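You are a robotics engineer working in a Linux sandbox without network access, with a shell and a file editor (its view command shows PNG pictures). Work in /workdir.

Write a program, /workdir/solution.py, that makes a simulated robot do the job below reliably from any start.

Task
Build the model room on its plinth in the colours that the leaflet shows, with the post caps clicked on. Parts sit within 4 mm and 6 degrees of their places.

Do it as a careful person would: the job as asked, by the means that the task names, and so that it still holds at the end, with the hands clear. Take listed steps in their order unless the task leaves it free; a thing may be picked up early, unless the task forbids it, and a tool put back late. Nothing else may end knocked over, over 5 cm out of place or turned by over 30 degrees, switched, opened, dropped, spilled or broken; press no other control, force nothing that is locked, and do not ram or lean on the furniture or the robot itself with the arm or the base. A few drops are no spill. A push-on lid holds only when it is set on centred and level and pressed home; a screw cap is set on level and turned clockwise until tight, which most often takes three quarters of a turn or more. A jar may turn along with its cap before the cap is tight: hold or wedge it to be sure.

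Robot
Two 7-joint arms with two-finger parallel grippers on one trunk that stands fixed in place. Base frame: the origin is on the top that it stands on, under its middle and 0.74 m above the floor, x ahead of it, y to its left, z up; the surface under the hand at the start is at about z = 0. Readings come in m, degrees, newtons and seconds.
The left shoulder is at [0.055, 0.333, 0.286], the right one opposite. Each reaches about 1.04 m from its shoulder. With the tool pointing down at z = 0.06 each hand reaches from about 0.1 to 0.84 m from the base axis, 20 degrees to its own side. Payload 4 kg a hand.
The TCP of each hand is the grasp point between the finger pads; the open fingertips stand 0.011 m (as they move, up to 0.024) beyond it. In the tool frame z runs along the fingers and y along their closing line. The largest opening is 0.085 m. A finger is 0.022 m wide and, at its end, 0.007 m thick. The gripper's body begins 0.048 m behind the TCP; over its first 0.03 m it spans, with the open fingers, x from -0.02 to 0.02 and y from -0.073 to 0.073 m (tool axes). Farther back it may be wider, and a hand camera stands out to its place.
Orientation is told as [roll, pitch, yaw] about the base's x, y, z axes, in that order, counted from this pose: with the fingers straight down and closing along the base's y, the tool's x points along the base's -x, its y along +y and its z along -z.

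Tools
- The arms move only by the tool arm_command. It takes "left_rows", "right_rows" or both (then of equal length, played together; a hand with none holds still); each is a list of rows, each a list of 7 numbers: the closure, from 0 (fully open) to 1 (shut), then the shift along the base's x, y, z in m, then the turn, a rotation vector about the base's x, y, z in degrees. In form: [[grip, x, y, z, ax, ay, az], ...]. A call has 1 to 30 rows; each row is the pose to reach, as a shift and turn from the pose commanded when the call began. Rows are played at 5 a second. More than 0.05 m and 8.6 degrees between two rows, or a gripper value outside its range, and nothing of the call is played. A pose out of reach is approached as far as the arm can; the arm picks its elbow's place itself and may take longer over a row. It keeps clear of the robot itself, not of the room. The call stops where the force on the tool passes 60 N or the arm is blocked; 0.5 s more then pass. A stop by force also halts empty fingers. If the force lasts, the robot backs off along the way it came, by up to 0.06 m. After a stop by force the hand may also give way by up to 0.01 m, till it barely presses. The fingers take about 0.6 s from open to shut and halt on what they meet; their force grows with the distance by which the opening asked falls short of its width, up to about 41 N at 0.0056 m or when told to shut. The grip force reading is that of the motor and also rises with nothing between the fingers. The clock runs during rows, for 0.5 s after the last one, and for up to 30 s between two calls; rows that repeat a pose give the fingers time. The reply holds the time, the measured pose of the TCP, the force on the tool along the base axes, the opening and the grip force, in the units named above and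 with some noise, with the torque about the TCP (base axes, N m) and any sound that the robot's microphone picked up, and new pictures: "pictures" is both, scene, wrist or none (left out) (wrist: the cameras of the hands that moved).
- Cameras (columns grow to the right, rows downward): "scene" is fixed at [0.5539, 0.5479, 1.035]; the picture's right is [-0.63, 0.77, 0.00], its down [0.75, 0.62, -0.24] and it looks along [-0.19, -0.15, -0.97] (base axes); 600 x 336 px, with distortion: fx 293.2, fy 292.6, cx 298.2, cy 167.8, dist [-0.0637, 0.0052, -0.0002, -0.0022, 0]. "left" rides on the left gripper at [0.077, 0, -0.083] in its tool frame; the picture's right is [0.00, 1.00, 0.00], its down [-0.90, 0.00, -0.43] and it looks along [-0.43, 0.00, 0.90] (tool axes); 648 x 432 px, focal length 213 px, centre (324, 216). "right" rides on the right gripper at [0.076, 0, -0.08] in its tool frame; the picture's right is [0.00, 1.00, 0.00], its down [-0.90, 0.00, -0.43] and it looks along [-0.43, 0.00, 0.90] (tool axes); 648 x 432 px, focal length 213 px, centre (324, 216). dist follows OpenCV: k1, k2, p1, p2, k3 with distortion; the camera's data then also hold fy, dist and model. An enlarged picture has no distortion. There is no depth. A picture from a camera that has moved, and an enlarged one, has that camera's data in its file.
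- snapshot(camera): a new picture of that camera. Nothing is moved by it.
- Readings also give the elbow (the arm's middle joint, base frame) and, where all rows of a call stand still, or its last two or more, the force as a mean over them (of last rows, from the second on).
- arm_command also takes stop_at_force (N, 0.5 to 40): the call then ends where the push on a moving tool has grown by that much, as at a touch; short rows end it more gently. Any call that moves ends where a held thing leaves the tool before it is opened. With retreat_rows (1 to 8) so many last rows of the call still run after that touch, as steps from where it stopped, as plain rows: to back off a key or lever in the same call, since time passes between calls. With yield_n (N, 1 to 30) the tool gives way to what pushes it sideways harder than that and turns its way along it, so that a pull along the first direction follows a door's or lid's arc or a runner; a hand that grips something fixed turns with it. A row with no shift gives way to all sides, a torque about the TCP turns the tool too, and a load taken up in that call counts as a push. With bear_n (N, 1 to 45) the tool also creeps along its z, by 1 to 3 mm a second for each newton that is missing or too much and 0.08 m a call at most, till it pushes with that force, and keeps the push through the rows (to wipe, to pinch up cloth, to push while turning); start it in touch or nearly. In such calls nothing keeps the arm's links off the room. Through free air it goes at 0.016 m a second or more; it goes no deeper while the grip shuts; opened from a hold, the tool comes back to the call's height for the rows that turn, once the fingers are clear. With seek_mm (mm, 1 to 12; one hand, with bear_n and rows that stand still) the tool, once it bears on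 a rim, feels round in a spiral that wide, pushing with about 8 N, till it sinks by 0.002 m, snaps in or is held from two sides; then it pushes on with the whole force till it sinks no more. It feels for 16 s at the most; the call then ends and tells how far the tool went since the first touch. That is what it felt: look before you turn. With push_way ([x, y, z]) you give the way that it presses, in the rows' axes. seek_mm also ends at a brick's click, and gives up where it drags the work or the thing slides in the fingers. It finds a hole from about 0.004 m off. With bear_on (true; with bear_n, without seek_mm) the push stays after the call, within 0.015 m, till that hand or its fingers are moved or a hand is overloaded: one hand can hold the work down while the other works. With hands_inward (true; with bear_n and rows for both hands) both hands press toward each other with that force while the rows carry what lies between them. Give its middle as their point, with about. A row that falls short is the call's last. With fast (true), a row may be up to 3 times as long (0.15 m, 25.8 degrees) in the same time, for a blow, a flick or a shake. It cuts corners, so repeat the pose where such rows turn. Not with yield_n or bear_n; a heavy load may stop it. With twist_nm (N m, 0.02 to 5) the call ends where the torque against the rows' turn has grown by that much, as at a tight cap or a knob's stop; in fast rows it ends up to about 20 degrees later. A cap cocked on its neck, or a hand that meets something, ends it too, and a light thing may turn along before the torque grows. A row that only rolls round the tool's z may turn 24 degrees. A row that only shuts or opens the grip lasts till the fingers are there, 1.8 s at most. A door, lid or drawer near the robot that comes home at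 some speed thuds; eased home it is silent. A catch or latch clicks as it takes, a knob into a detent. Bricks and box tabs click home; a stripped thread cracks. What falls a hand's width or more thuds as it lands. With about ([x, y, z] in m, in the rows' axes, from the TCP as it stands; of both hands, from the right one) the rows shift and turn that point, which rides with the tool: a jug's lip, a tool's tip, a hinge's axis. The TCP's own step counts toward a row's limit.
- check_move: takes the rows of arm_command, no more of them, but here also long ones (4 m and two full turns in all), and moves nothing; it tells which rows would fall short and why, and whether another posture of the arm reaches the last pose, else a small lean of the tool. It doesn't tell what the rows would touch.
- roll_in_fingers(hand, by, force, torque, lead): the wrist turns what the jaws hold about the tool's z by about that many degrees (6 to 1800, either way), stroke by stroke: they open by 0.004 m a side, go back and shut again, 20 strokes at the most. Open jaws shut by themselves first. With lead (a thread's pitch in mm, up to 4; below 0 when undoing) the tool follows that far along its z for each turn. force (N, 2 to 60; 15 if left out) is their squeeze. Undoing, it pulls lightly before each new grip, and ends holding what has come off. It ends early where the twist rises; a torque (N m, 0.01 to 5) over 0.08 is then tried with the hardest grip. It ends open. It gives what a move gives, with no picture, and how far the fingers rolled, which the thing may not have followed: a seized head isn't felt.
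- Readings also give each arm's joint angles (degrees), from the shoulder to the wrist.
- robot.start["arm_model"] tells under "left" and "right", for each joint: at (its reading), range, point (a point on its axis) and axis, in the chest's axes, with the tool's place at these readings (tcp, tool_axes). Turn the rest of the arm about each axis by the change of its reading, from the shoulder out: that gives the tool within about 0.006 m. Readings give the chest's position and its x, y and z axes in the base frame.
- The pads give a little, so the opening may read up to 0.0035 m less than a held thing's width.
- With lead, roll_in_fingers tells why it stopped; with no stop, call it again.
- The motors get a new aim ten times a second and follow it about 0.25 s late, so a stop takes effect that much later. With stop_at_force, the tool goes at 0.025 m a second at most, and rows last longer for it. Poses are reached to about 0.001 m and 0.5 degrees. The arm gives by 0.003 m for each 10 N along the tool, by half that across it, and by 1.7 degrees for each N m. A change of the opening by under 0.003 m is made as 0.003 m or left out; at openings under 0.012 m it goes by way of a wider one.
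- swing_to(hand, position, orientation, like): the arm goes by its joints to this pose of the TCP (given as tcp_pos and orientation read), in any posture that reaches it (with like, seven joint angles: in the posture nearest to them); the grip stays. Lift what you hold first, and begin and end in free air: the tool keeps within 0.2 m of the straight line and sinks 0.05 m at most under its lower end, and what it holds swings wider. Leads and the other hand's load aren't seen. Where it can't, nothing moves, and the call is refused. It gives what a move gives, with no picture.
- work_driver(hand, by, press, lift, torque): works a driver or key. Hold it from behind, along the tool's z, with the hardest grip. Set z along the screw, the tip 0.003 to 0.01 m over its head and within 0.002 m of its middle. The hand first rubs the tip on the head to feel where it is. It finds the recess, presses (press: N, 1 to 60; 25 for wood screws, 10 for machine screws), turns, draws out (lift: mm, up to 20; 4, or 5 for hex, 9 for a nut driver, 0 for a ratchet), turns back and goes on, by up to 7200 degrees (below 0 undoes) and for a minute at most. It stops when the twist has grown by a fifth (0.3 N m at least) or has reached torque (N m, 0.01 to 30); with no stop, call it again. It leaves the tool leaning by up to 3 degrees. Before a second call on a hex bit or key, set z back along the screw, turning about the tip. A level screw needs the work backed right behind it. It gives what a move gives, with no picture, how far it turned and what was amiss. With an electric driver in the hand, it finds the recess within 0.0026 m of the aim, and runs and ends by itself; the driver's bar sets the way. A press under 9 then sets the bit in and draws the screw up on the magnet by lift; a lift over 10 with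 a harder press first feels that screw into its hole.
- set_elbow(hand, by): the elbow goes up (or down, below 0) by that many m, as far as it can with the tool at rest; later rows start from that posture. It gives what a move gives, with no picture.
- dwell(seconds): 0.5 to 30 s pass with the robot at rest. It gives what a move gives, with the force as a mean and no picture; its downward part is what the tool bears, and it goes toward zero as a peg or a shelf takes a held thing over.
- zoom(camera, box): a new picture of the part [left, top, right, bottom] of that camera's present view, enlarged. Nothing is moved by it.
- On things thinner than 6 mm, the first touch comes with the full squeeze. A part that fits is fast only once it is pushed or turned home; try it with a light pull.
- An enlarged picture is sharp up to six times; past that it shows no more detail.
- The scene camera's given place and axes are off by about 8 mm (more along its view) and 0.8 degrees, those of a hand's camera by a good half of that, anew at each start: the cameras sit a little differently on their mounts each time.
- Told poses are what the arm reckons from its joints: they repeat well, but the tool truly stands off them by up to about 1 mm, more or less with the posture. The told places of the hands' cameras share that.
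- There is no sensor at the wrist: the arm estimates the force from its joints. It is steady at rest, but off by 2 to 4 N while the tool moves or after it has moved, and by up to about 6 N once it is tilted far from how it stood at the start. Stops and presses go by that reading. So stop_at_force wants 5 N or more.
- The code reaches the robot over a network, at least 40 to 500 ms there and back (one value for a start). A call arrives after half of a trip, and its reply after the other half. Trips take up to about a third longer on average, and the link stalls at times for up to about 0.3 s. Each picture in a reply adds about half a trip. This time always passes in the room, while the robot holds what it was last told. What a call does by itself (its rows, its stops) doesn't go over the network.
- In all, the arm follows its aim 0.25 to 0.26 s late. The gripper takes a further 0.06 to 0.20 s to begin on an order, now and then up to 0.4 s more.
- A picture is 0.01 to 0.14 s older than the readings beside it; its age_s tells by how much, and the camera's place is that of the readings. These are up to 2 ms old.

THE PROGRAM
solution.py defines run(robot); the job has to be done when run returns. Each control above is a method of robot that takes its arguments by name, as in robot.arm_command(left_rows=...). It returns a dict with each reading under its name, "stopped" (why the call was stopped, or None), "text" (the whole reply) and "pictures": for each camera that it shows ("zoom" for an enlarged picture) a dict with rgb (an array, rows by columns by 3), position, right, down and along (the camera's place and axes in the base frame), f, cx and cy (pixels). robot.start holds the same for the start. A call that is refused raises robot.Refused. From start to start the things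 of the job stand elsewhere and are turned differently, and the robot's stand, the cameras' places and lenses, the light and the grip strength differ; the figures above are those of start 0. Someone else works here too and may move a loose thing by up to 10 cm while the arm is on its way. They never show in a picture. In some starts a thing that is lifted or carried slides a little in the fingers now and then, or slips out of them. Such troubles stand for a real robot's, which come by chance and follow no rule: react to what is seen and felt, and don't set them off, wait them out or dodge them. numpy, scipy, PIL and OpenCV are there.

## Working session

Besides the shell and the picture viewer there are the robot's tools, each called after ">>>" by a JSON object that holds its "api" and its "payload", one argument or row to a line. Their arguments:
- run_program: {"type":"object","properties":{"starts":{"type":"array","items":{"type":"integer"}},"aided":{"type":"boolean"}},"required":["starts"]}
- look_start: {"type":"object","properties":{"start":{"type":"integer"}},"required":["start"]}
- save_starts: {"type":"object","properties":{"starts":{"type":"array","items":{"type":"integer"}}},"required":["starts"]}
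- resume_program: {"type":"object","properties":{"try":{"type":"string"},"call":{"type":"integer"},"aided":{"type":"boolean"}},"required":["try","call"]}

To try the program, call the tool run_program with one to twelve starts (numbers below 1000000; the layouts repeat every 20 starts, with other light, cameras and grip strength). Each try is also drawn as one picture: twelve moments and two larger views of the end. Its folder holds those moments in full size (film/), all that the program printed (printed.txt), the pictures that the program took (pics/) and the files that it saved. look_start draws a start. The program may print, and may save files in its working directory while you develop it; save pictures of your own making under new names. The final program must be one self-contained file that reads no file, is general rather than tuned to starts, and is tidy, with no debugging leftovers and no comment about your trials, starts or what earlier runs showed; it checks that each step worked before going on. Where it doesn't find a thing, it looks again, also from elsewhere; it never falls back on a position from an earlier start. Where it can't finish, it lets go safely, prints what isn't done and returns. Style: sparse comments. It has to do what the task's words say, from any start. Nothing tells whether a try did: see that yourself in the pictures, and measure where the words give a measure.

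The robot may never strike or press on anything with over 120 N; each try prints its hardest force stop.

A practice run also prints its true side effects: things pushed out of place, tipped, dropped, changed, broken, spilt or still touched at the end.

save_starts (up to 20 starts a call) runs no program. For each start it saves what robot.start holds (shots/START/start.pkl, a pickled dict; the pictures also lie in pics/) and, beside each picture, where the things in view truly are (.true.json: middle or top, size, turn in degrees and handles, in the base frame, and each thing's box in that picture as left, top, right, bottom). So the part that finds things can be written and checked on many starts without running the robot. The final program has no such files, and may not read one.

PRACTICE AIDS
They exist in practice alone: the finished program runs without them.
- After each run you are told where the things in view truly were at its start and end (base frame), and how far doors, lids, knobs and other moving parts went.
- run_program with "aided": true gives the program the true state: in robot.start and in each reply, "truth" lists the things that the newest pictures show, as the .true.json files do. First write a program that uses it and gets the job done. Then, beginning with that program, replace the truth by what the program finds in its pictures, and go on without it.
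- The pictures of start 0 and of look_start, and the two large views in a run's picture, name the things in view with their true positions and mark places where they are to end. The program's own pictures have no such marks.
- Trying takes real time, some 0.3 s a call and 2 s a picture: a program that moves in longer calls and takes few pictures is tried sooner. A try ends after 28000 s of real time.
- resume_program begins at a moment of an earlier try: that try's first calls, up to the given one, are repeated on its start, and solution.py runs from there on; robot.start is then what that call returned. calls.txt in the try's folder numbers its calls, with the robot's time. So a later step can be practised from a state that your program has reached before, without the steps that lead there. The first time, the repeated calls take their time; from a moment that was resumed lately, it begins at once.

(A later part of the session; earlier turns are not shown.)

>>> {"api": "run_program", "payload": {
  "starts": [420,421,422,423,424,425,426,427,428,429,430,431],
  "aided": false
}}

```text
start 420: the program ran to its end; ended at 1054 s after 482 calls; force stops 0; side effects: none; picture: runs/056_start420/film.png
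truly, at the start (base frame, m): model plinth middle [0.314, 0.338, 0.011], turned -12.0 degrees; grooved post middle [0.33, 0.536, 0.085], turned 90.0 degrees; grooved post middle [0.33, 0.59, 0.085], turned 90.0 degrees; grooved post middle [0.33, 0.644, 0.085], turned 90.0 degrees; green dado panel middle [0.442, 0.068, 0.029], turned 75.0 degrees; blue dado panel middle [0.484, 0.057, 0.029], turned 75.0 degrees; dado rail middle [0.445, 0.59, 0.015], turned 90.0 degrees; dado rail middle [0.49, 0.59, 0.015], turned 90.0 degrees; yellow window wall middle [0.314, 0.101, 0.042], turned 75.0 degrees; pink clock wall middle [0.399, 0.079, 0.042], turned 75.0 degrees; post cap middle [0.375, 0.536, 0.017], turned -103.0 degrees; post cap middle [0.29, 0.503, 0.009], turned -59.0 degrees; post cap middle [0.39, 0.646, 0.017], turned 90.0 degrees; grey window wall middle [0.357, 0.09, 0.042], turned 75.0 degrees; wall panel rack middle [0.399, 0.079, 0.01], turned 75.0 degrees; post rack middle [0.405, 0.59, 0.014], turned 90.0 degrees
truly, at the end (base frame, m): model plinth middle [0.376, 0.343, 0.011], turned -12.0 degrees; grooved post middle [0.321, 0.429, 0.08], turned -102.0 degrees; grooved post middle [0.461, 0.398, 0.08], turned -102.0 degrees; grooved post middle [0.29, 0.288, 0.08], turned 78.0 degrees; green dado panel middle [0.391, 0.414, 0.043], turned 168.0 degrees; blue dado panel middle [0.305, 0.358, 0.043], turned -102.0 degrees; dado rail middle [0.305, 0.359, 0.071], turned 78.0 degrees; dado rail middle [0.391, 0.414, 0.071], turned -12.0 degrees; yellow window wall middle [0.39, 0.414, 0.112], turned 168.0 degrees; pink clock wall middle [0.305, 0.359, 0.112], turned 78.0 degrees; post cap middle [0.461, 0.398, 0.157], turned -114.0 degrees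; post cap middle [0.29, 0.288, 0.157], turned 139.0 degrees; post cap middle [0.321, 0.429, 0.157], turned 63.0 degrees; dose collar middle [0.28, -0.255, 0.007], turned 90.0 degrees; plunger knob middle [0.277, -0.18, 0.013], turned 90.0 degrees; stirring paddle middle [0.135, -0.245, 0.061], turned 90.0 degrees
post cap 1: the cap is not where it was
The model room is built.

start 421: the program ran to its end; ended at 1211 s after 518 calls; force stops 0; side effects: none; picture: runs/056_start421/film.png
truly, at the start (base frame, m): model plinth middle [0.246, 0.408, 0.011], turned -180.0 degrees; grooved post middle [0.17, 0.214, 0.085], turned -90.0 degrees; grooved post middle [0.17, 0.16, 0.085], turned -90.0 degrees; grooved post middle [0.17, 0.106, 0.085], turned -90.0 degrees; green dado panel middle [0.031, 0.638, 0.029], turned -86.0 degrees; blue dado panel middle [-0.013, 0.635, 0.029], turned -86.0 degrees; dado rail middle [0.055, 0.16, 0.015], turned -90.0 degrees; dado rail middle [0.01, 0.16, 0.015], turned -90.0 degrees; yellow window wall middle [0.162, 0.647, 0.042], turned -86.0 degrees; pink clock wall middle [0.074, 0.641, 0.042], turned -86.0 degrees; post cap middle [0.11, 0.216, 0.017], turned -90.0 degrees; post cap middle [0.126, 0.15, 0.017], turned -70.0 degrees; folded teal t-shirt middle [0.33, 0.025, 0.031], turned -89.0 degrees; teal t-shirt middle [0.383, 0.6, 0.032], its own corners (two of the hem, then the upper outer ends) [[0.304, 0.595, 0.001], [0.376, 0.604, 0.001], [0.432, 0.501, 0.001], [0.328, 0.676, 0.001]], the middle of its top edge [0.467, 0.577, 0.005], 20% lying open; folded teal t-shirt middle [0.34, 0.029, 0.01], turned -91.0 degrees; roller sleeve middle [0.325, -0.175, 0.051], turned -90.0 degrees
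truly, at the end (base frame, m): model plinth middle [0.36, 0.375, 0.011], turned 178.0 degrees; grooved post middle [0.429, 0.3, 0.08], turned -92.0 degrees; grooved post middle [0.434, 0.444, 0.08], turned -91.0 degrees; grooved post middle [0.285, 0.305, 0.08], turned -2.0 degrees; green dado panel middle [0.358, 0.303, 0.043], turned 178.0 degrees; blue dado panel middle [0.432, 0.372, 0.043], turned -92.0 degrees; dado rail middle [0.432, 0.373, 0.071], turned -92.0 degrees; dado rail middle [0.357, 0.302, 0.071], turned -2.0 degrees; yellow window wall middle [0.358, 0.302, 0.112], turned 178.0 degrees; pink clock wall middle [0.432, 0.372, 0.112], turned 88.0 degrees; post cap middle [0.429, 0.3, 0.157], turned -107.0 degrees; post cap middle [0.434, 0.444, 0.157], turned -177.0 degrees; post cap middle [0.285, 0.305, 0.157], turned -151.0 degrees; roller frame middle [0.362, -0.39, 0.093], turned 0.0 degrees; roller sleeve middle [0.325, -0.175, 0.051], turned -90.0 degrees; flanged roller hub middle [0.305, -0.29, 0.009], turned -90.0 degrees
green dado panel: the part slipped out of the fingers
The model room is built.

start 422: the program ran to its end; ended at 939 s after 480 calls; force stops 0; side effects: none; picture: runs/056_start422/film.png
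truly, at the start (base frame, m): model plinth middle [0.367, 0.347, 0.011], turned 12.0 degrees; grooved post middle [0.28, 0.536, 0.085], turned 90.0 degrees; grooved post middle [0.28, 0.59, 0.085], turned 90.0 degrees; grooved post middle [0.28, 0.644, 0.085], turned 90.0 degrees; green dado panel middle [0.414, 0.063, 0.029], turned 84.0 degrees; blue dado panel middle [0.457, 0.058, 0.029], turned 84.0 degrees; dado rail middle [0.395, 0.59, 0.015], turned 90.0 degrees; dado rail middle [0.485, 0.57, 0.006], turned 81.0 degrees; yellow window wall middle [0.282, 0.077, 0.042], turned 84.0 degrees; pink clock wall middle [0.37, 0.068, 0.042], turned 84.0 degrees; post cap middle [0.357, 0.519, 0.017], turned -91.0 degrees; post cap middle [0.34, 0.59, 0.017], turned 90.0 degrees; post cap middle [0.458, 0.684, 0.009], turned 87.0 degrees; grey window wall middle [0.326, 0.072, 0.042], turned 84.0 degrees; post rack middle [0.355, 0.59, 0.014], turned 90.0 degrees; wall panel rack middle [0.37, 0.068, 0.01], turned 84.0 degrees
truly, at the end (base frame, m): model plinth middle [0.382, 0.339, 0.011], turned 12.0 degrees; grooved post middle [0.438, 0.424, 0.08], turned 102.0 degrees; grooved post middle [0.297, 0.395, 0.08], turned 12.0 degrees; grooved post middle [0.327, 0.254, 0.08], turned -169.0 degrees; green dado panel middle [0.367, 0.409, 0.043], turned -168.0 degrees; blue dado panel middle [0.312, 0.325, 0.043], turned 102.0 degrees; dado rail middle [0.368, 0.409, 0.071], turned 12.0 degrees; dado rail middle [0.312, 0.324, 0.071], turned -78.0 degrees; yellow window wall middle [0.368, 0.409, 0.112], turned -168.0 degrees; pink clock wall middle [0.312, 0.325, 0.112], turned 102.0 degrees; post cap middle [0.297, 0.395, 0.157], turned 131.0 degrees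; post cap middle [0.438, 0.424, 0.157], turned 102.0 degrees; post cap middle [0.327, 0.254, 0.157], turned -67.0 degrees; dose collar middle [0.23, -0.255, 0.007], turned 90.0 degrees; plunger knob middle [0.227, -0.18, 0.013], turned 90.0 degrees; grey window wall middle [0.326, 0.072, 0.042], turned 84.0 degrees
The model room is built.

start 423: the program ran to its end; ended at 895 s after 456 calls; force stops 0; side effects: none; picture: runs/056_start423/film.png
truly, at the start (base frame, m): model plinth middle [0.355, 0.353, 0.011], turned 29.0 degrees; grooved post middle [0.28, 0.536, 0.085], turned 90.0 degrees; grooved post middle [0.28, 0.59, 0.085], turned 90.0 degrees; grooved post middle [0.28, 0.644, 0.085], turned 90.0 degrees; green dado panel middle [0.4, 0.077, 0.029], turned 105.0 degrees; blue dado panel middle [0.442, 0.088, 0.029], turned 105.0 degrees; dado rail middle [0.395, 0.59, 0.015], turned 90.0 degrees; dado rail middle [0.44, 0.59, 0.015], turned 90.0 degrees; yellow window wall middle [0.273, 0.042, 0.042], turned 105.0 degrees; pink clock wall middle [0.358, 0.065, 0.042], turned 105.0 degrees; post cap middle [0.34, 0.534, 0.017], turned 90.0 degrees; post cap middle [0.354, 0.58, 0.017], turned 71.0 degrees; post cap middle [0.357, 0.629, 0.017], turned -132.0 degrees; grey window wall middle [0.315, 0.054, 0.042], turned 105.0 degrees; wall panel rack middle [0.358, 0.065, 0.01], turned 105.0 degrees; post rack middle [0.355, 0.59, 0.014], turned 90.0 degrees
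truly, at the end (base frame, m): model plinth middle [0.373, 0.356, 0.011], turned 29.0 degrees; grooved post middle [0.401, 0.454, 0.08], turned 119.0 degrees; grooved post middle [0.346, 0.258, 0.08], turned 29.0 degrees; grooved post middle [0.275, 0.384, 0.08], turned 29.0 degrees; green dado panel middle [0.338, 0.419, 0.043], turned -151.0 degrees; blue dado panel middle [0.31, 0.321, 0.043], turned 119.0 degrees; dado rail middle [0.338, 0.419, 0.071], turned 29.0 degrees; dado rail middle [0.31, 0.322, 0.071], turned -61.0 degrees; yellow window wall middle [0.338, 0.419, 0.112], turned -151.0 degrees; pink clock wall middle [0.311, 0.322, 0.112], turned 119.0 degrees; post cap middle [0.275, 0.384, 0.157], turned 180.0 degrees; post cap middle [0.346, 0.258, 0.157], turned -6.0 degrees; post cap middle [0.401, 0.454, 0.157], turned -148.0 degrees; dose collar middle [0.23, -0.255, 0.007], turned 90.0 degrees; plunger knob middle [0.227, -0.18, 0.013], turned 90.0 degrees; barrel cap middle [0.16, -0.22, 0.009], turned 90.0 degrees
The model room is built.

start 424: the program ran to its end; ended at 886 s after 464 calls; force stops 0; side effects: none; picture: runs/056_start424/film.png
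truly, at the start (base frame, m): model plinth middle [0.366, 0.36, 0.011], turned -138.0 degrees; grooved post middle [0.28, 0.536, 0.085], turned 90.0 degrees; grooved post middle [0.28, 0.59, 0.085], turned 90.0 degrees; grooved post middle [0.28, 0.644, 0.085], turned 90.0 degrees; green dado panel middle [0.403, 0.077, 0.029], turned 85.0 degrees; blue dado panel middle [0.447, 0.073, 0.029], turned 85.0 degrees; dado rail middle [0.395, 0.59, 0.015], turned 90.0 degrees; dado rail middle [0.44, 0.59, 0.015], turned 90.0 degrees; yellow window wall middle [0.272, 0.088, 0.042], turned 85.0 degrees; pink clock wall middle [0.359, 0.08, 0.042], turned 85.0 degrees; post cap middle [0.34, 0.534, 0.017], turned 90.0 degrees; post cap middle [0.34, 0.59, 0.017], turned 90.0 degrees; post cap middle [0.34, 0.646, 0.017], turned 90.0 degrees; grey window wall middle [0.316, 0.084, 0.042], turned 85.0 degrees; wall panel rack middle [0.359, 0.08, 0.01], turned 85.0 degrees; post rack middle [0.355, 0.59, 0.014], turned 90.0 degrees
truly, at the end (base frame, m): model plinth middle [0.366, 0.359, 0.011], turned -138.0 degrees; grooved post middle [0.468, 0.354, 0.08], turned -48.0 degrees; grooved post middle [0.371, 0.461, 0.08], turned 132.0 degrees; grooved post middle [0.361, 0.258, 0.08], turned -138.0 degrees; green dado panel middle [0.415, 0.306, 0.043], turned -138.0 degrees; blue dado panel middle [0.42, 0.407, 0.043], turned 132.0 degrees; dado rail middle [0.415, 0.306, 0.071], turned 42.0 degrees; dado rail middle [0.42, 0.407, 0.071], turned 132.0 degrees; yellow window wall middle [0.414, 0.306, 0.112], turned -138.0 degrees; pink clock wall middle [0.419, 0.407, 0.112], turned 132.0 degrees; post cap middle [0.468, 0.354, 0.157], turned -123.0 degrees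; post cap middle [0.371, 0.461, 0.157], turned 42.0 degrees; post cap middle [0.361, 0.258, 0.157], turned -78.0 degrees; dose collar middle [0.23, -0.255, 0.007], turned 90.0 degrees; plunger knob middle [0.227, -0.18, 0.013], turned 90.0 degrees; grey window wall middle [0.315, 0.084, 0.042], turned 85.0 degrees
The model room is built.

start 425: the program ran to its end; ended at 1000 s after 464 calls; force stops 0; side effects: none; picture: runs/056_start425/film.png
truly, at the start (base frame, m): model plinth middle [0.307, 0.333, 0.011], turned -178.0 degrees; grooved post middle [0.283, 0.544, 0.085], turned 85.0 degrees; grooved post middle [0.288, 0.598, 0.085], turned 85.0 degrees; grooved post middle [0.292, 0.652, 0.085], turned 85.0 degrees; green dado panel middle [0.365, 0.119, 0.029], turned 122.0 degrees; blue dado panel middle [0.403, 0.142, 0.029], turned 122.0 degrees; dado rail middle [0.402, 0.589, 0.015], turned 85.0 degrees; dado rail middle [0.447, 0.585, 0.015], turned 85.0 degrees; yellow window wall middle [0.253, 0.05, 0.042], turned 122.0 degrees; pink clock wall middle [0.328, 0.096, 0.042], turned 122.0 degrees; post cap middle [0.343, 0.538, 0.017], turned 85.0 degrees; post cap middle [0.347, 0.593, 0.017], turned 85.0 degrees; post cap middle [0.352, 0.649, 0.017], turned 85.0 degrees; grey window wall middle [0.29, 0.073, 0.042], turned 122.0 degrees; wall panel rack middle [0.328, 0.096, 0.01], turned 122.0 degrees; pump barrel middle [0.19, -0.1, 0.048], turned 90.0 degrees
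truly, at the end (base frame, m): model plinth middle [0.342, 0.316, 0.011], turned -178.0 degrees; grooved post middle [0.416, 0.247, 0.08], turned 92.0 degrees; grooved post middle [0.411, 0.391, 0.08], turned -178.0 degrees; grooved post middle [0.273, 0.241, 0.08], turned 2.0 degrees; green dado panel middle [0.344, 0.244, 0.043], turned -178.0 degrees; blue dado panel middle [0.413, 0.319, 0.043], turned 92.0 degrees; dado rail middle [0.344, 0.244, 0.071], turned 2.0 degrees; dado rail middle [0.414, 0.318, 0.071], turned -88.0 degrees; yellow window wall middle [0.345, 0.244, 0.112], turned -178.0 degrees; pink clock wall middle [0.414, 0.318, 0.112], turned -88.0 degrees; post cap middle [0.416, 0.247, 0.157], turned -138.0 degrees; post cap middle [0.411, 0.391, 0.157], turned 13.0 degrees; post cap middle [0.273, 0.241, 0.157], turned 57.0 degrees; dose collar middle [0.23, -0.255, 0.007], turned 90.0 degrees; plunger knob middle [0.227, -0.18, 0.013], turned 90.0 degrees; grey window wall middle [0.29, 0.073, 0.042], turned 122.0 degrees
The model room is built.

start 426: the program ran to its end; ended at 1129 s after 566 calls; force stops 0; side effects: none; picture: runs/056_start426/film.png
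truly, at the start (base frame, m): model plinth middle [0.322, 0.36, 0.011], turned 155.0 degrees; grooved post middle [0.293, 0.552, 0.085], turned 83.0 degrees; grooved post middle [0.3, 0.605, 0.085], turned 83.0 degrees; grooved post middle [0.307, 0.659, 0.085], turned 83.0 degrees; green dado panel middle [0.401, 0.108, 0.029], turned 109.0 degrees; blue dado panel middle [0.442, 0.122, 0.029], turned 109.0 degrees; dado rail middle [0.42, 0.635, 0.015], turned 83.0 degrees; dado rail middle [0.459, 0.585, 0.015], turned 83.0 degrees; yellow window wall middle [0.276, 0.065, 0.042], turned 109.0 degrees; pink clock wall middle [0.359, 0.094, 0.042], turned 109.0 degrees; post cap middle [0.378, 0.602, 0.017], turned 83.0 degrees; post cap middle [0.404, 0.536, 0.017], turned -43.0 degrees; post cap middle [0.367, 0.653, 0.017], turned 83.0 degrees; grey window wall middle [0.317, 0.08, 0.042], turned 109.0 degrees; folded teal t-shirt middle [0.12, 0.725, 0.031], turned 91.0 degrees; wall panel rack middle [0.359, 0.094, 0.01], turned 109.0 degrees
truly, at the end (base frame, m): model plinth middle [0.381, 0.346, 0.011], turned 155.0 degrees; grooved post middle [0.416, 0.25, 0.08], turned -25.0 degrees; grooved post middle [0.477, 0.381, 0.08], turned 65.0 degrees; grooved post middle [0.285, 0.311, 0.08], turned -24.0 degrees; green dado panel middle [0.351, 0.281, 0.043], turned 155.0 degrees; blue dado panel middle [0.447, 0.315, 0.043], turned -115.0 degrees; dado rail middle [0.447, 0.316, 0.071], turned 65.0 degrees; dado rail middle [0.351, 0.28, 0.071], turned -25.0 degrees; yellow window wall middle [0.351, 0.281, 0.112], turned 155.0 degrees; pink clock wall middle [0.446, 0.315, 0.112], turned 65.0 degrees; post cap middle [0.477, 0.381, 0.157], turned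 5.0 degrees; post cap middle [0.285, 0.311, 0.157], turned 23.0 degrees; post cap middle [0.416, 0.25, 0.157], turned 178.0 degrees; dose collar middle [0.23, -0.255, 0.007], turned 90.0 degrees; plunger knob middle [0.227, -0.18, 0.013], turned 90.0 degrees; grey window wall middle [0.318, 0.08, 0.042], turned 109.0 degrees
green dado panel: the part slipped out of the fingers
green dado panel: the dado is not in its place
green dado panel: the dado has shifted too far in the fingers
The model room is built.

start 427: the program ran to its end; ended at 926 s after 464 calls; force stops 0; side effects: none; picture: runs/056_start427/film.png
truly, at the start (base frame, m): model plinth middle [0.365, 0.381, 0.011], turned 86.0 degrees; grooved post middle [0.28, 0.536, 0.085], turned 90.0 degrees; grooved post middle [0.28, 0.59, 0.085], turned 90.0 degrees; grooved post middle [0.28, 0.644, 0.085], turned 90.0 degrees; green dado panel middle [0.413, 0.134, 0.029], turned 84.0 degrees; blue dado panel middle [0.457, 0.129, 0.029], turned 84.0 degrees; dado rail middle [0.395, 0.59, 0.015], turned 90.0 degrees; dado rail middle [0.44, 0.59, 0.015], turned 90.0 degrees; yellow window wall middle [0.282, 0.147, 0.042], turned 84.0 degrees; pink clock wall middle [0.37, 0.138, 0.042], turned 84.0 degrees; post cap middle [0.34, 0.534, 0.017], turned 90.0 degrees; post cap middle [0.331, 0.605, 0.017], turned -87.0 degrees; post cap middle [0.348, 0.659, 0.017], turned 4.0 degrees; grey window wall middle [0.326, 0.143, 0.042], turned 84.0 degrees; post rack middle [0.355, 0.59, 0.014], turned 90.0 degrees; wall panel rack middle [0.37, 0.138, 0.01], turned 84.0 degrees
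truly, at the end (base frame, m): model plinth middle [0.365, 0.382, 0.011], turned 86.0 degrees; grooved post middle [0.298, 0.458, 0.08], turned -94.0 degrees; grooved post middle [0.433, 0.305, 0.08], turned 176.0 degrees; grooved post middle [0.289, 0.314, 0.08], turned -4.0 degrees; green dado panel middle [0.293, 0.387, 0.043], turned 86.0 degrees; blue dado panel middle [0.361, 0.31, 0.043], turned 177.0 degrees; dado rail middle [0.294, 0.386, 0.071], turned 86.0 degrees; dado rail middle [0.361, 0.31, 0.071], turned -4.0 degrees; yellow window wall middle [0.294, 0.386, 0.112], turned -94.0 degrees; pink clock wall middle [0.361, 0.31, 0.112], turned 176.0 degrees; post cap middle [0.289, 0.314, 0.157], turned 71.0 degrees; post cap middle [0.298, 0.458, 0.157], turned -16.0 degrees; post cap middle [0.433, 0.305, 0.157], turned -166.0 degrees; grey window wall middle [0.326, 0.143, 0.042], turned 84.0 degrees; dose collar middle [0.23, -0.255, 0.007], turned 90.0 degrees; plunger knob middle [0.227, -0.18, 0.013], turned 90.0 degrees
The model room is built.

start 428: the program ran to its end; ended at 919 s after 468 calls; force stops 0; side effects: none; picture: runs/056_start428/film.png
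truly, at the start (base frame, m): model plinth middle [0.345, 0.358, 0.011], turned -119.0 degrees; grooved post middle [0.28, 0.536, 0.085], turned 90.0 degrees; grooved post middle [0.28, 0.59, 0.085], turned 90.0 degrees; grooved post middle [0.28, 0.644, 0.085], turned 90.0 degrees; green dado panel middle [0.377, 0.083, 0.029], turned 99.0 degrees; blue dado panel middle [0.42, 0.09, 0.029], turned 99.0 degrees; dado rail middle [0.395, 0.59, 0.015], turned 90.0 degrees; dado rail middle [0.44, 0.59, 0.015], turned 90.0 degrees; yellow window wall middle [0.246, 0.061, 0.042], turned 99.0 degrees; pink clock wall middle [0.333, 0.075, 0.042], turned 99.0 degrees; post cap middle [0.354, 0.55, 0.017], turned -11.0 degrees; post cap middle [0.34, 0.59, 0.017], turned 90.0 degrees; post cap middle [0.335, 0.684, 0.009], turned -44.0 degrees; folded teal t-shirt middle [0.12, 0.725, 0.031], turned 91.0 degrees; roller sleeve middle [0.125, 0.925, 0.051], turned 90.0 degrees; folded teal t-shirt middle [0.11, 0.721, 0.01], turned 89.0 degrees
truly, at the end (base frame, m): model plinth middle [0.345, 0.358, 0.011], turned -119.0 degrees; grooved post middle [0.443, 0.386, 0.08], turned -29.0 degrees; grooved post middle [0.373, 0.26, 0.08], turned -29.0 degrees; grooved post middle [0.317, 0.456, 0.08], turned 61.0 degrees; green dado panel middle [0.408, 0.323, 0.043], turned -119.0 degrees; blue dado panel middle [0.38, 0.421, 0.043], turned 151.0 degrees; dado rail middle [0.38, 0.421, 0.071], turned -29.0 degrees; dado rail middle [0.408, 0.323, 0.071], turned -119.0 degrees; yellow window wall middle [0.408, 0.322, 0.112], turned -119.0 degrees; pink clock wall middle [0.38, 0.421, 0.112], turned 150.0 degrees; post cap middle [0.443, 0.386, 0.158], turned -130.0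 degrees; post cap middle [0.318, 0.456, 0.158], turned 60.0 degrees; post cap middle [0.373, 0.26, 0.157], turned 106.0 degrees; dose collar middle [0.23, -0.255, 0.007], turned 90.0 degrees; plunger knob middle [0.227, -0.18, 0.013], turned 90.0 degrees; barrel cap middle [0.16, -0.22, 0.009], turned 90.0 degrees
The model room is built.

start 429: the program ran to its end; ended at 1152 s after 573 calls; force stops 0; side effects: none; picture: runs/056_start429/film.png
truly, at the start (base frame, m): model plinth middle [0.328, 0.334, 0.011], turned 167.0 degrees; grooved post middle [0.28, 0.536, 0.085], turned 90.0 degrees; grooved post middle [0.28, 0.59, 0.085], turned 90.0 degrees; grooved post middle [0.28, 0.644, 0.085], turned 90.0 degrees; green dado panel middle [0.405, 0.056, 0.029], turned 80.0 degrees; blue dado panel middle [0.449, 0.049, 0.029], turned 80.0 degrees; dado rail middle [0.395, 0.59, 0.015], turned 90.0 degrees; dado rail middle [0.44, 0.59, 0.015], turned 90.0 degrees; yellow window wall middle [0.275, 0.079, 0.042], turned 80.0 degrees; pink clock wall middle [0.362, 0.064, 0.042], turned 80.0 degrees; post cap middle [0.331, 0.716, 0.009], turned -48.0 degrees; post cap middle [0.388, 0.741, 0.009], turned -179.0 degrees; post cap middle [0.351, 0.625, 0.017], turned 14.0 degrees; grey window wall middle [0.319, 0.072, 0.042], turned 80.0 degrees; folded teal t-shirt middle [0.12, 0.725, 0.031], turned 91.0 degrees; wall panel rack middle [0.362, 0.064, 0.01], turned 80.0 degrees
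truly, at the end (base frame, m): model plinth middle [0.366, 0.324, 0.011], turned 167.0 degrees; grooved post middle [0.452, 0.378, 0.08], turned -103.0 degrees; grooved post middle [0.28, 0.27, 0.08], turned -13.0 degrees; grooved post middle [0.42, 0.238, 0.08], turned 77.0 degrees; green dado panel middle [0.35, 0.254, 0.043], turned 167.0 degrees; blue dado panel middle [0.436, 0.309, 0.043], turned -103.0 degrees; dado rail middle [0.436, 0.308, 0.071], turned -103.0 degrees; dado rail middle [0.35, 0.254, 0.071], turned -13.0 degrees; yellow window wall middle [0.351, 0.254, 0.112], turned 167.0 degrees; pink clock wall middle [0.437, 0.308, 0.112], turned -103.0 degrees; post cap middle [0.28, 0.27, 0.157], turned -88.0 degrees; post cap middle [0.452, 0.378, 0.157], turned -2.0 degrees; post cap middle [0.42, 0.238, 0.157], turned 17.0 degrees; dose collar middle [0.23, -0.255, 0.007], turned 90.0 degrees; plunger knob middle [0.227, -0.18, 0.013], turned 90.0 degrees; grey window wall middle [0.319, 0.072, 0.042], turned 80.0 degrees
post cap 1: the part slipped out of the fingers
post cap 2: the part slipped out of the fingers
post cap 2: the cap is not in its place
post cap 3: the part slipped out of the fingers
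The model room is built.

start 430: the program ran to its end; ended at 927 s after 471 calls; force stops 0; side effects: none; picture: runs/056_start430/film.png
truly, at the start (base frame, m): model plinth middle [0.394, -0.337, 0.011], turned -18.0 degrees; grooved post middle [0.38, -0.164, 0.085], turned 90.0 degrees; grooved post middle [0.38, -0.11, 0.085], turned 90.0 degrees; grooved post middle [0.38, -0.056, 0.085], turned 90.0 degrees; green dado panel middle [0.514, -0.578, 0.029], turned 101.0 degrees; blue dado panel middle [0.558, -0.57, 0.029], turned 101.0 degrees; dado rail middle [0.495, -0.11, 0.015], turned 90.0 degrees; dado rail middle [0.54, -0.11, 0.015], turned 90.0 degrees; yellow window wall middle [0.385, -0.602, 0.042], turned 101.0 degrees; pink clock wall middle [0.471, -0.586, 0.042], turned 101.0 degrees; post cap middle [0.422, -0.169, 0.017], turned 162.0 degrees; post cap middle [0.455, -0.113, 0.017], turned -31.0 degrees; post cap middle [0.425, -0.054, 0.017], turned -50.0 degrees; grey window wall middle [0.428, -0.594, 0.042], turned 101.0 degrees; wall panel rack middle [0.471, -0.586, 0.01], turned 101.0 degrees; pump barrel middle [0.29, -0.8, 0.048], turned 90.0 degrees
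truly, at the end (base frame, m): model plinth middle [0.394, -0.337, 0.011], turned -18.0 degrees; grooved post middle [0.303, -0.384, 0.08], turned 72.0 degrees; grooved post middle [0.347, -0.246, 0.08], turned 72.0 degrees; grooved post middle [0.484, -0.29, 0.08], turned 72.0 degrees; green dado panel middle [0.416, -0.268, 0.043], turned 162.0 degrees; blue dado panel middle [0.325, -0.315, 0.043], turned -108.0 degrees; dado rail middle [0.416, -0.268, 0.071], turned -18.0 degrees; dado rail middle [0.326, -0.315, 0.071], turned 72.0 degrees; yellow window wall middle [0.416, -0.268, 0.112], turned 162.0 degrees; pink clock wall middle [0.326, -0.315, 0.112], turned -108.0 degrees; post cap middle [0.348, -0.247, 0.158], turned 144.0 degrees; post cap middle [0.303, -0.384, 0.157], turned 27.0 degrees; post cap middle [0.484, -0.29, 0.157], turned -68.0 degrees; roller cage middle [0.315, 0.27, 0.024], turned 90.0 degrees; grey window wall middle [0.428, -0.594, 0.042], turned 101.0 degrees; post rack middle [0.454, -0.11, 0.014], turned 90.0 degrees
blue dado panel: the part slipped out of the fingers
The model room is built.

start 431: the program ran to its end; ended at 987 s after 498 calls; force stops 0; side effects: none; picture: runs/056_start431/film.png
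truly, at the start (base frame, m): model plinth middle [0.396, 0.329, 0.011], turned -79.0 degrees; grooved post middle [0.28, 0.536, 0.085], turned 90.0 degrees; grooved post middle [0.28, 0.59, 0.085], turned 90.0 degrees; grooved post middle [0.28, 0.644, 0.085], turned 90.0 degrees; green dado panel middle [0.377, 0.072, 0.029], turned 86.0 degrees; blue dado panel middle [0.421, 0.069, 0.029], turned 86.0 degrees; dado rail middle [0.395, 0.59, 0.015], turned 90.0 degrees; dado rail middle [0.478, 0.523, 0.006], turned -94.0 degrees; yellow window wall middle [0.245, 0.081, 0.042], turned 86.0 degrees; pink clock wall middle [0.333, 0.075, 0.042], turned 86.0 degrees; post cap middle [0.236, 0.554, 0.011], turned 82.0 degrees; post cap middle [0.316, 0.593, 0.017], turned 90.0 degrees; post cap middle [0.35, 0.549, 0.017], turned 145.0 degrees; post rack middle [0.355, 0.59, 0.014], turned 90.0 degrees; grey window wall middle [0.289, 0.078, 0.042], turned 86.0 degrees; wall panel rack middle [0.333, 0.075, 0.01], turned 86.0 degrees
truly, at the end (base frame, m): model plinth middle [0.396, 0.329, 0.011], turned -80.0 degrees; grooved post middle [0.312, 0.387, 0.08], turned -169.0 degrees; grooved post middle [0.453, 0.413, 0.08], turned -80.0 degrees; grooved post middle [0.48, 0.272, 0.08], turned -169.0 degrees; green dado panel middle [0.467, 0.342, 0.043], turned -79.0 degrees; blue dado panel middle [0.383, 0.4, 0.043], turned -170.0 degrees; dado rail middle [0.467, 0.343, 0.071], turned -80.0 degrees; dado rail middle [0.383, 0.401, 0.071], turned -170.0 degrees; yellow window wall middle [0.467, 0.342, 0.112], turned -79.0 degrees; pink clock wall middle [0.383, 0.401, 0.112], turned -170.0 degrees; post cap middle [0.48, 0.272, 0.157], turned -160.0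 degrees; post cap middle [0.312, 0.387, 0.157], turned 102.0 degrees; post cap middle [0.453, 0.413, 0.157], turned 103.0 degrees; dose collar middle [0.23, -0.255, 0.007], turned 90.0 degrees; plunger knob middle [0.227, -0.18, 0.013], turned 90.0 degrees; grey window wall middle [0.289, 0.078, 0.042], turned 86.0 degrees
The model room is built.
```

```bash
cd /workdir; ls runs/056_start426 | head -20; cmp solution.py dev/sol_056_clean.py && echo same
```

```text
calls.txt
film
film.png
pics
printed.txt
solution.py
same
```

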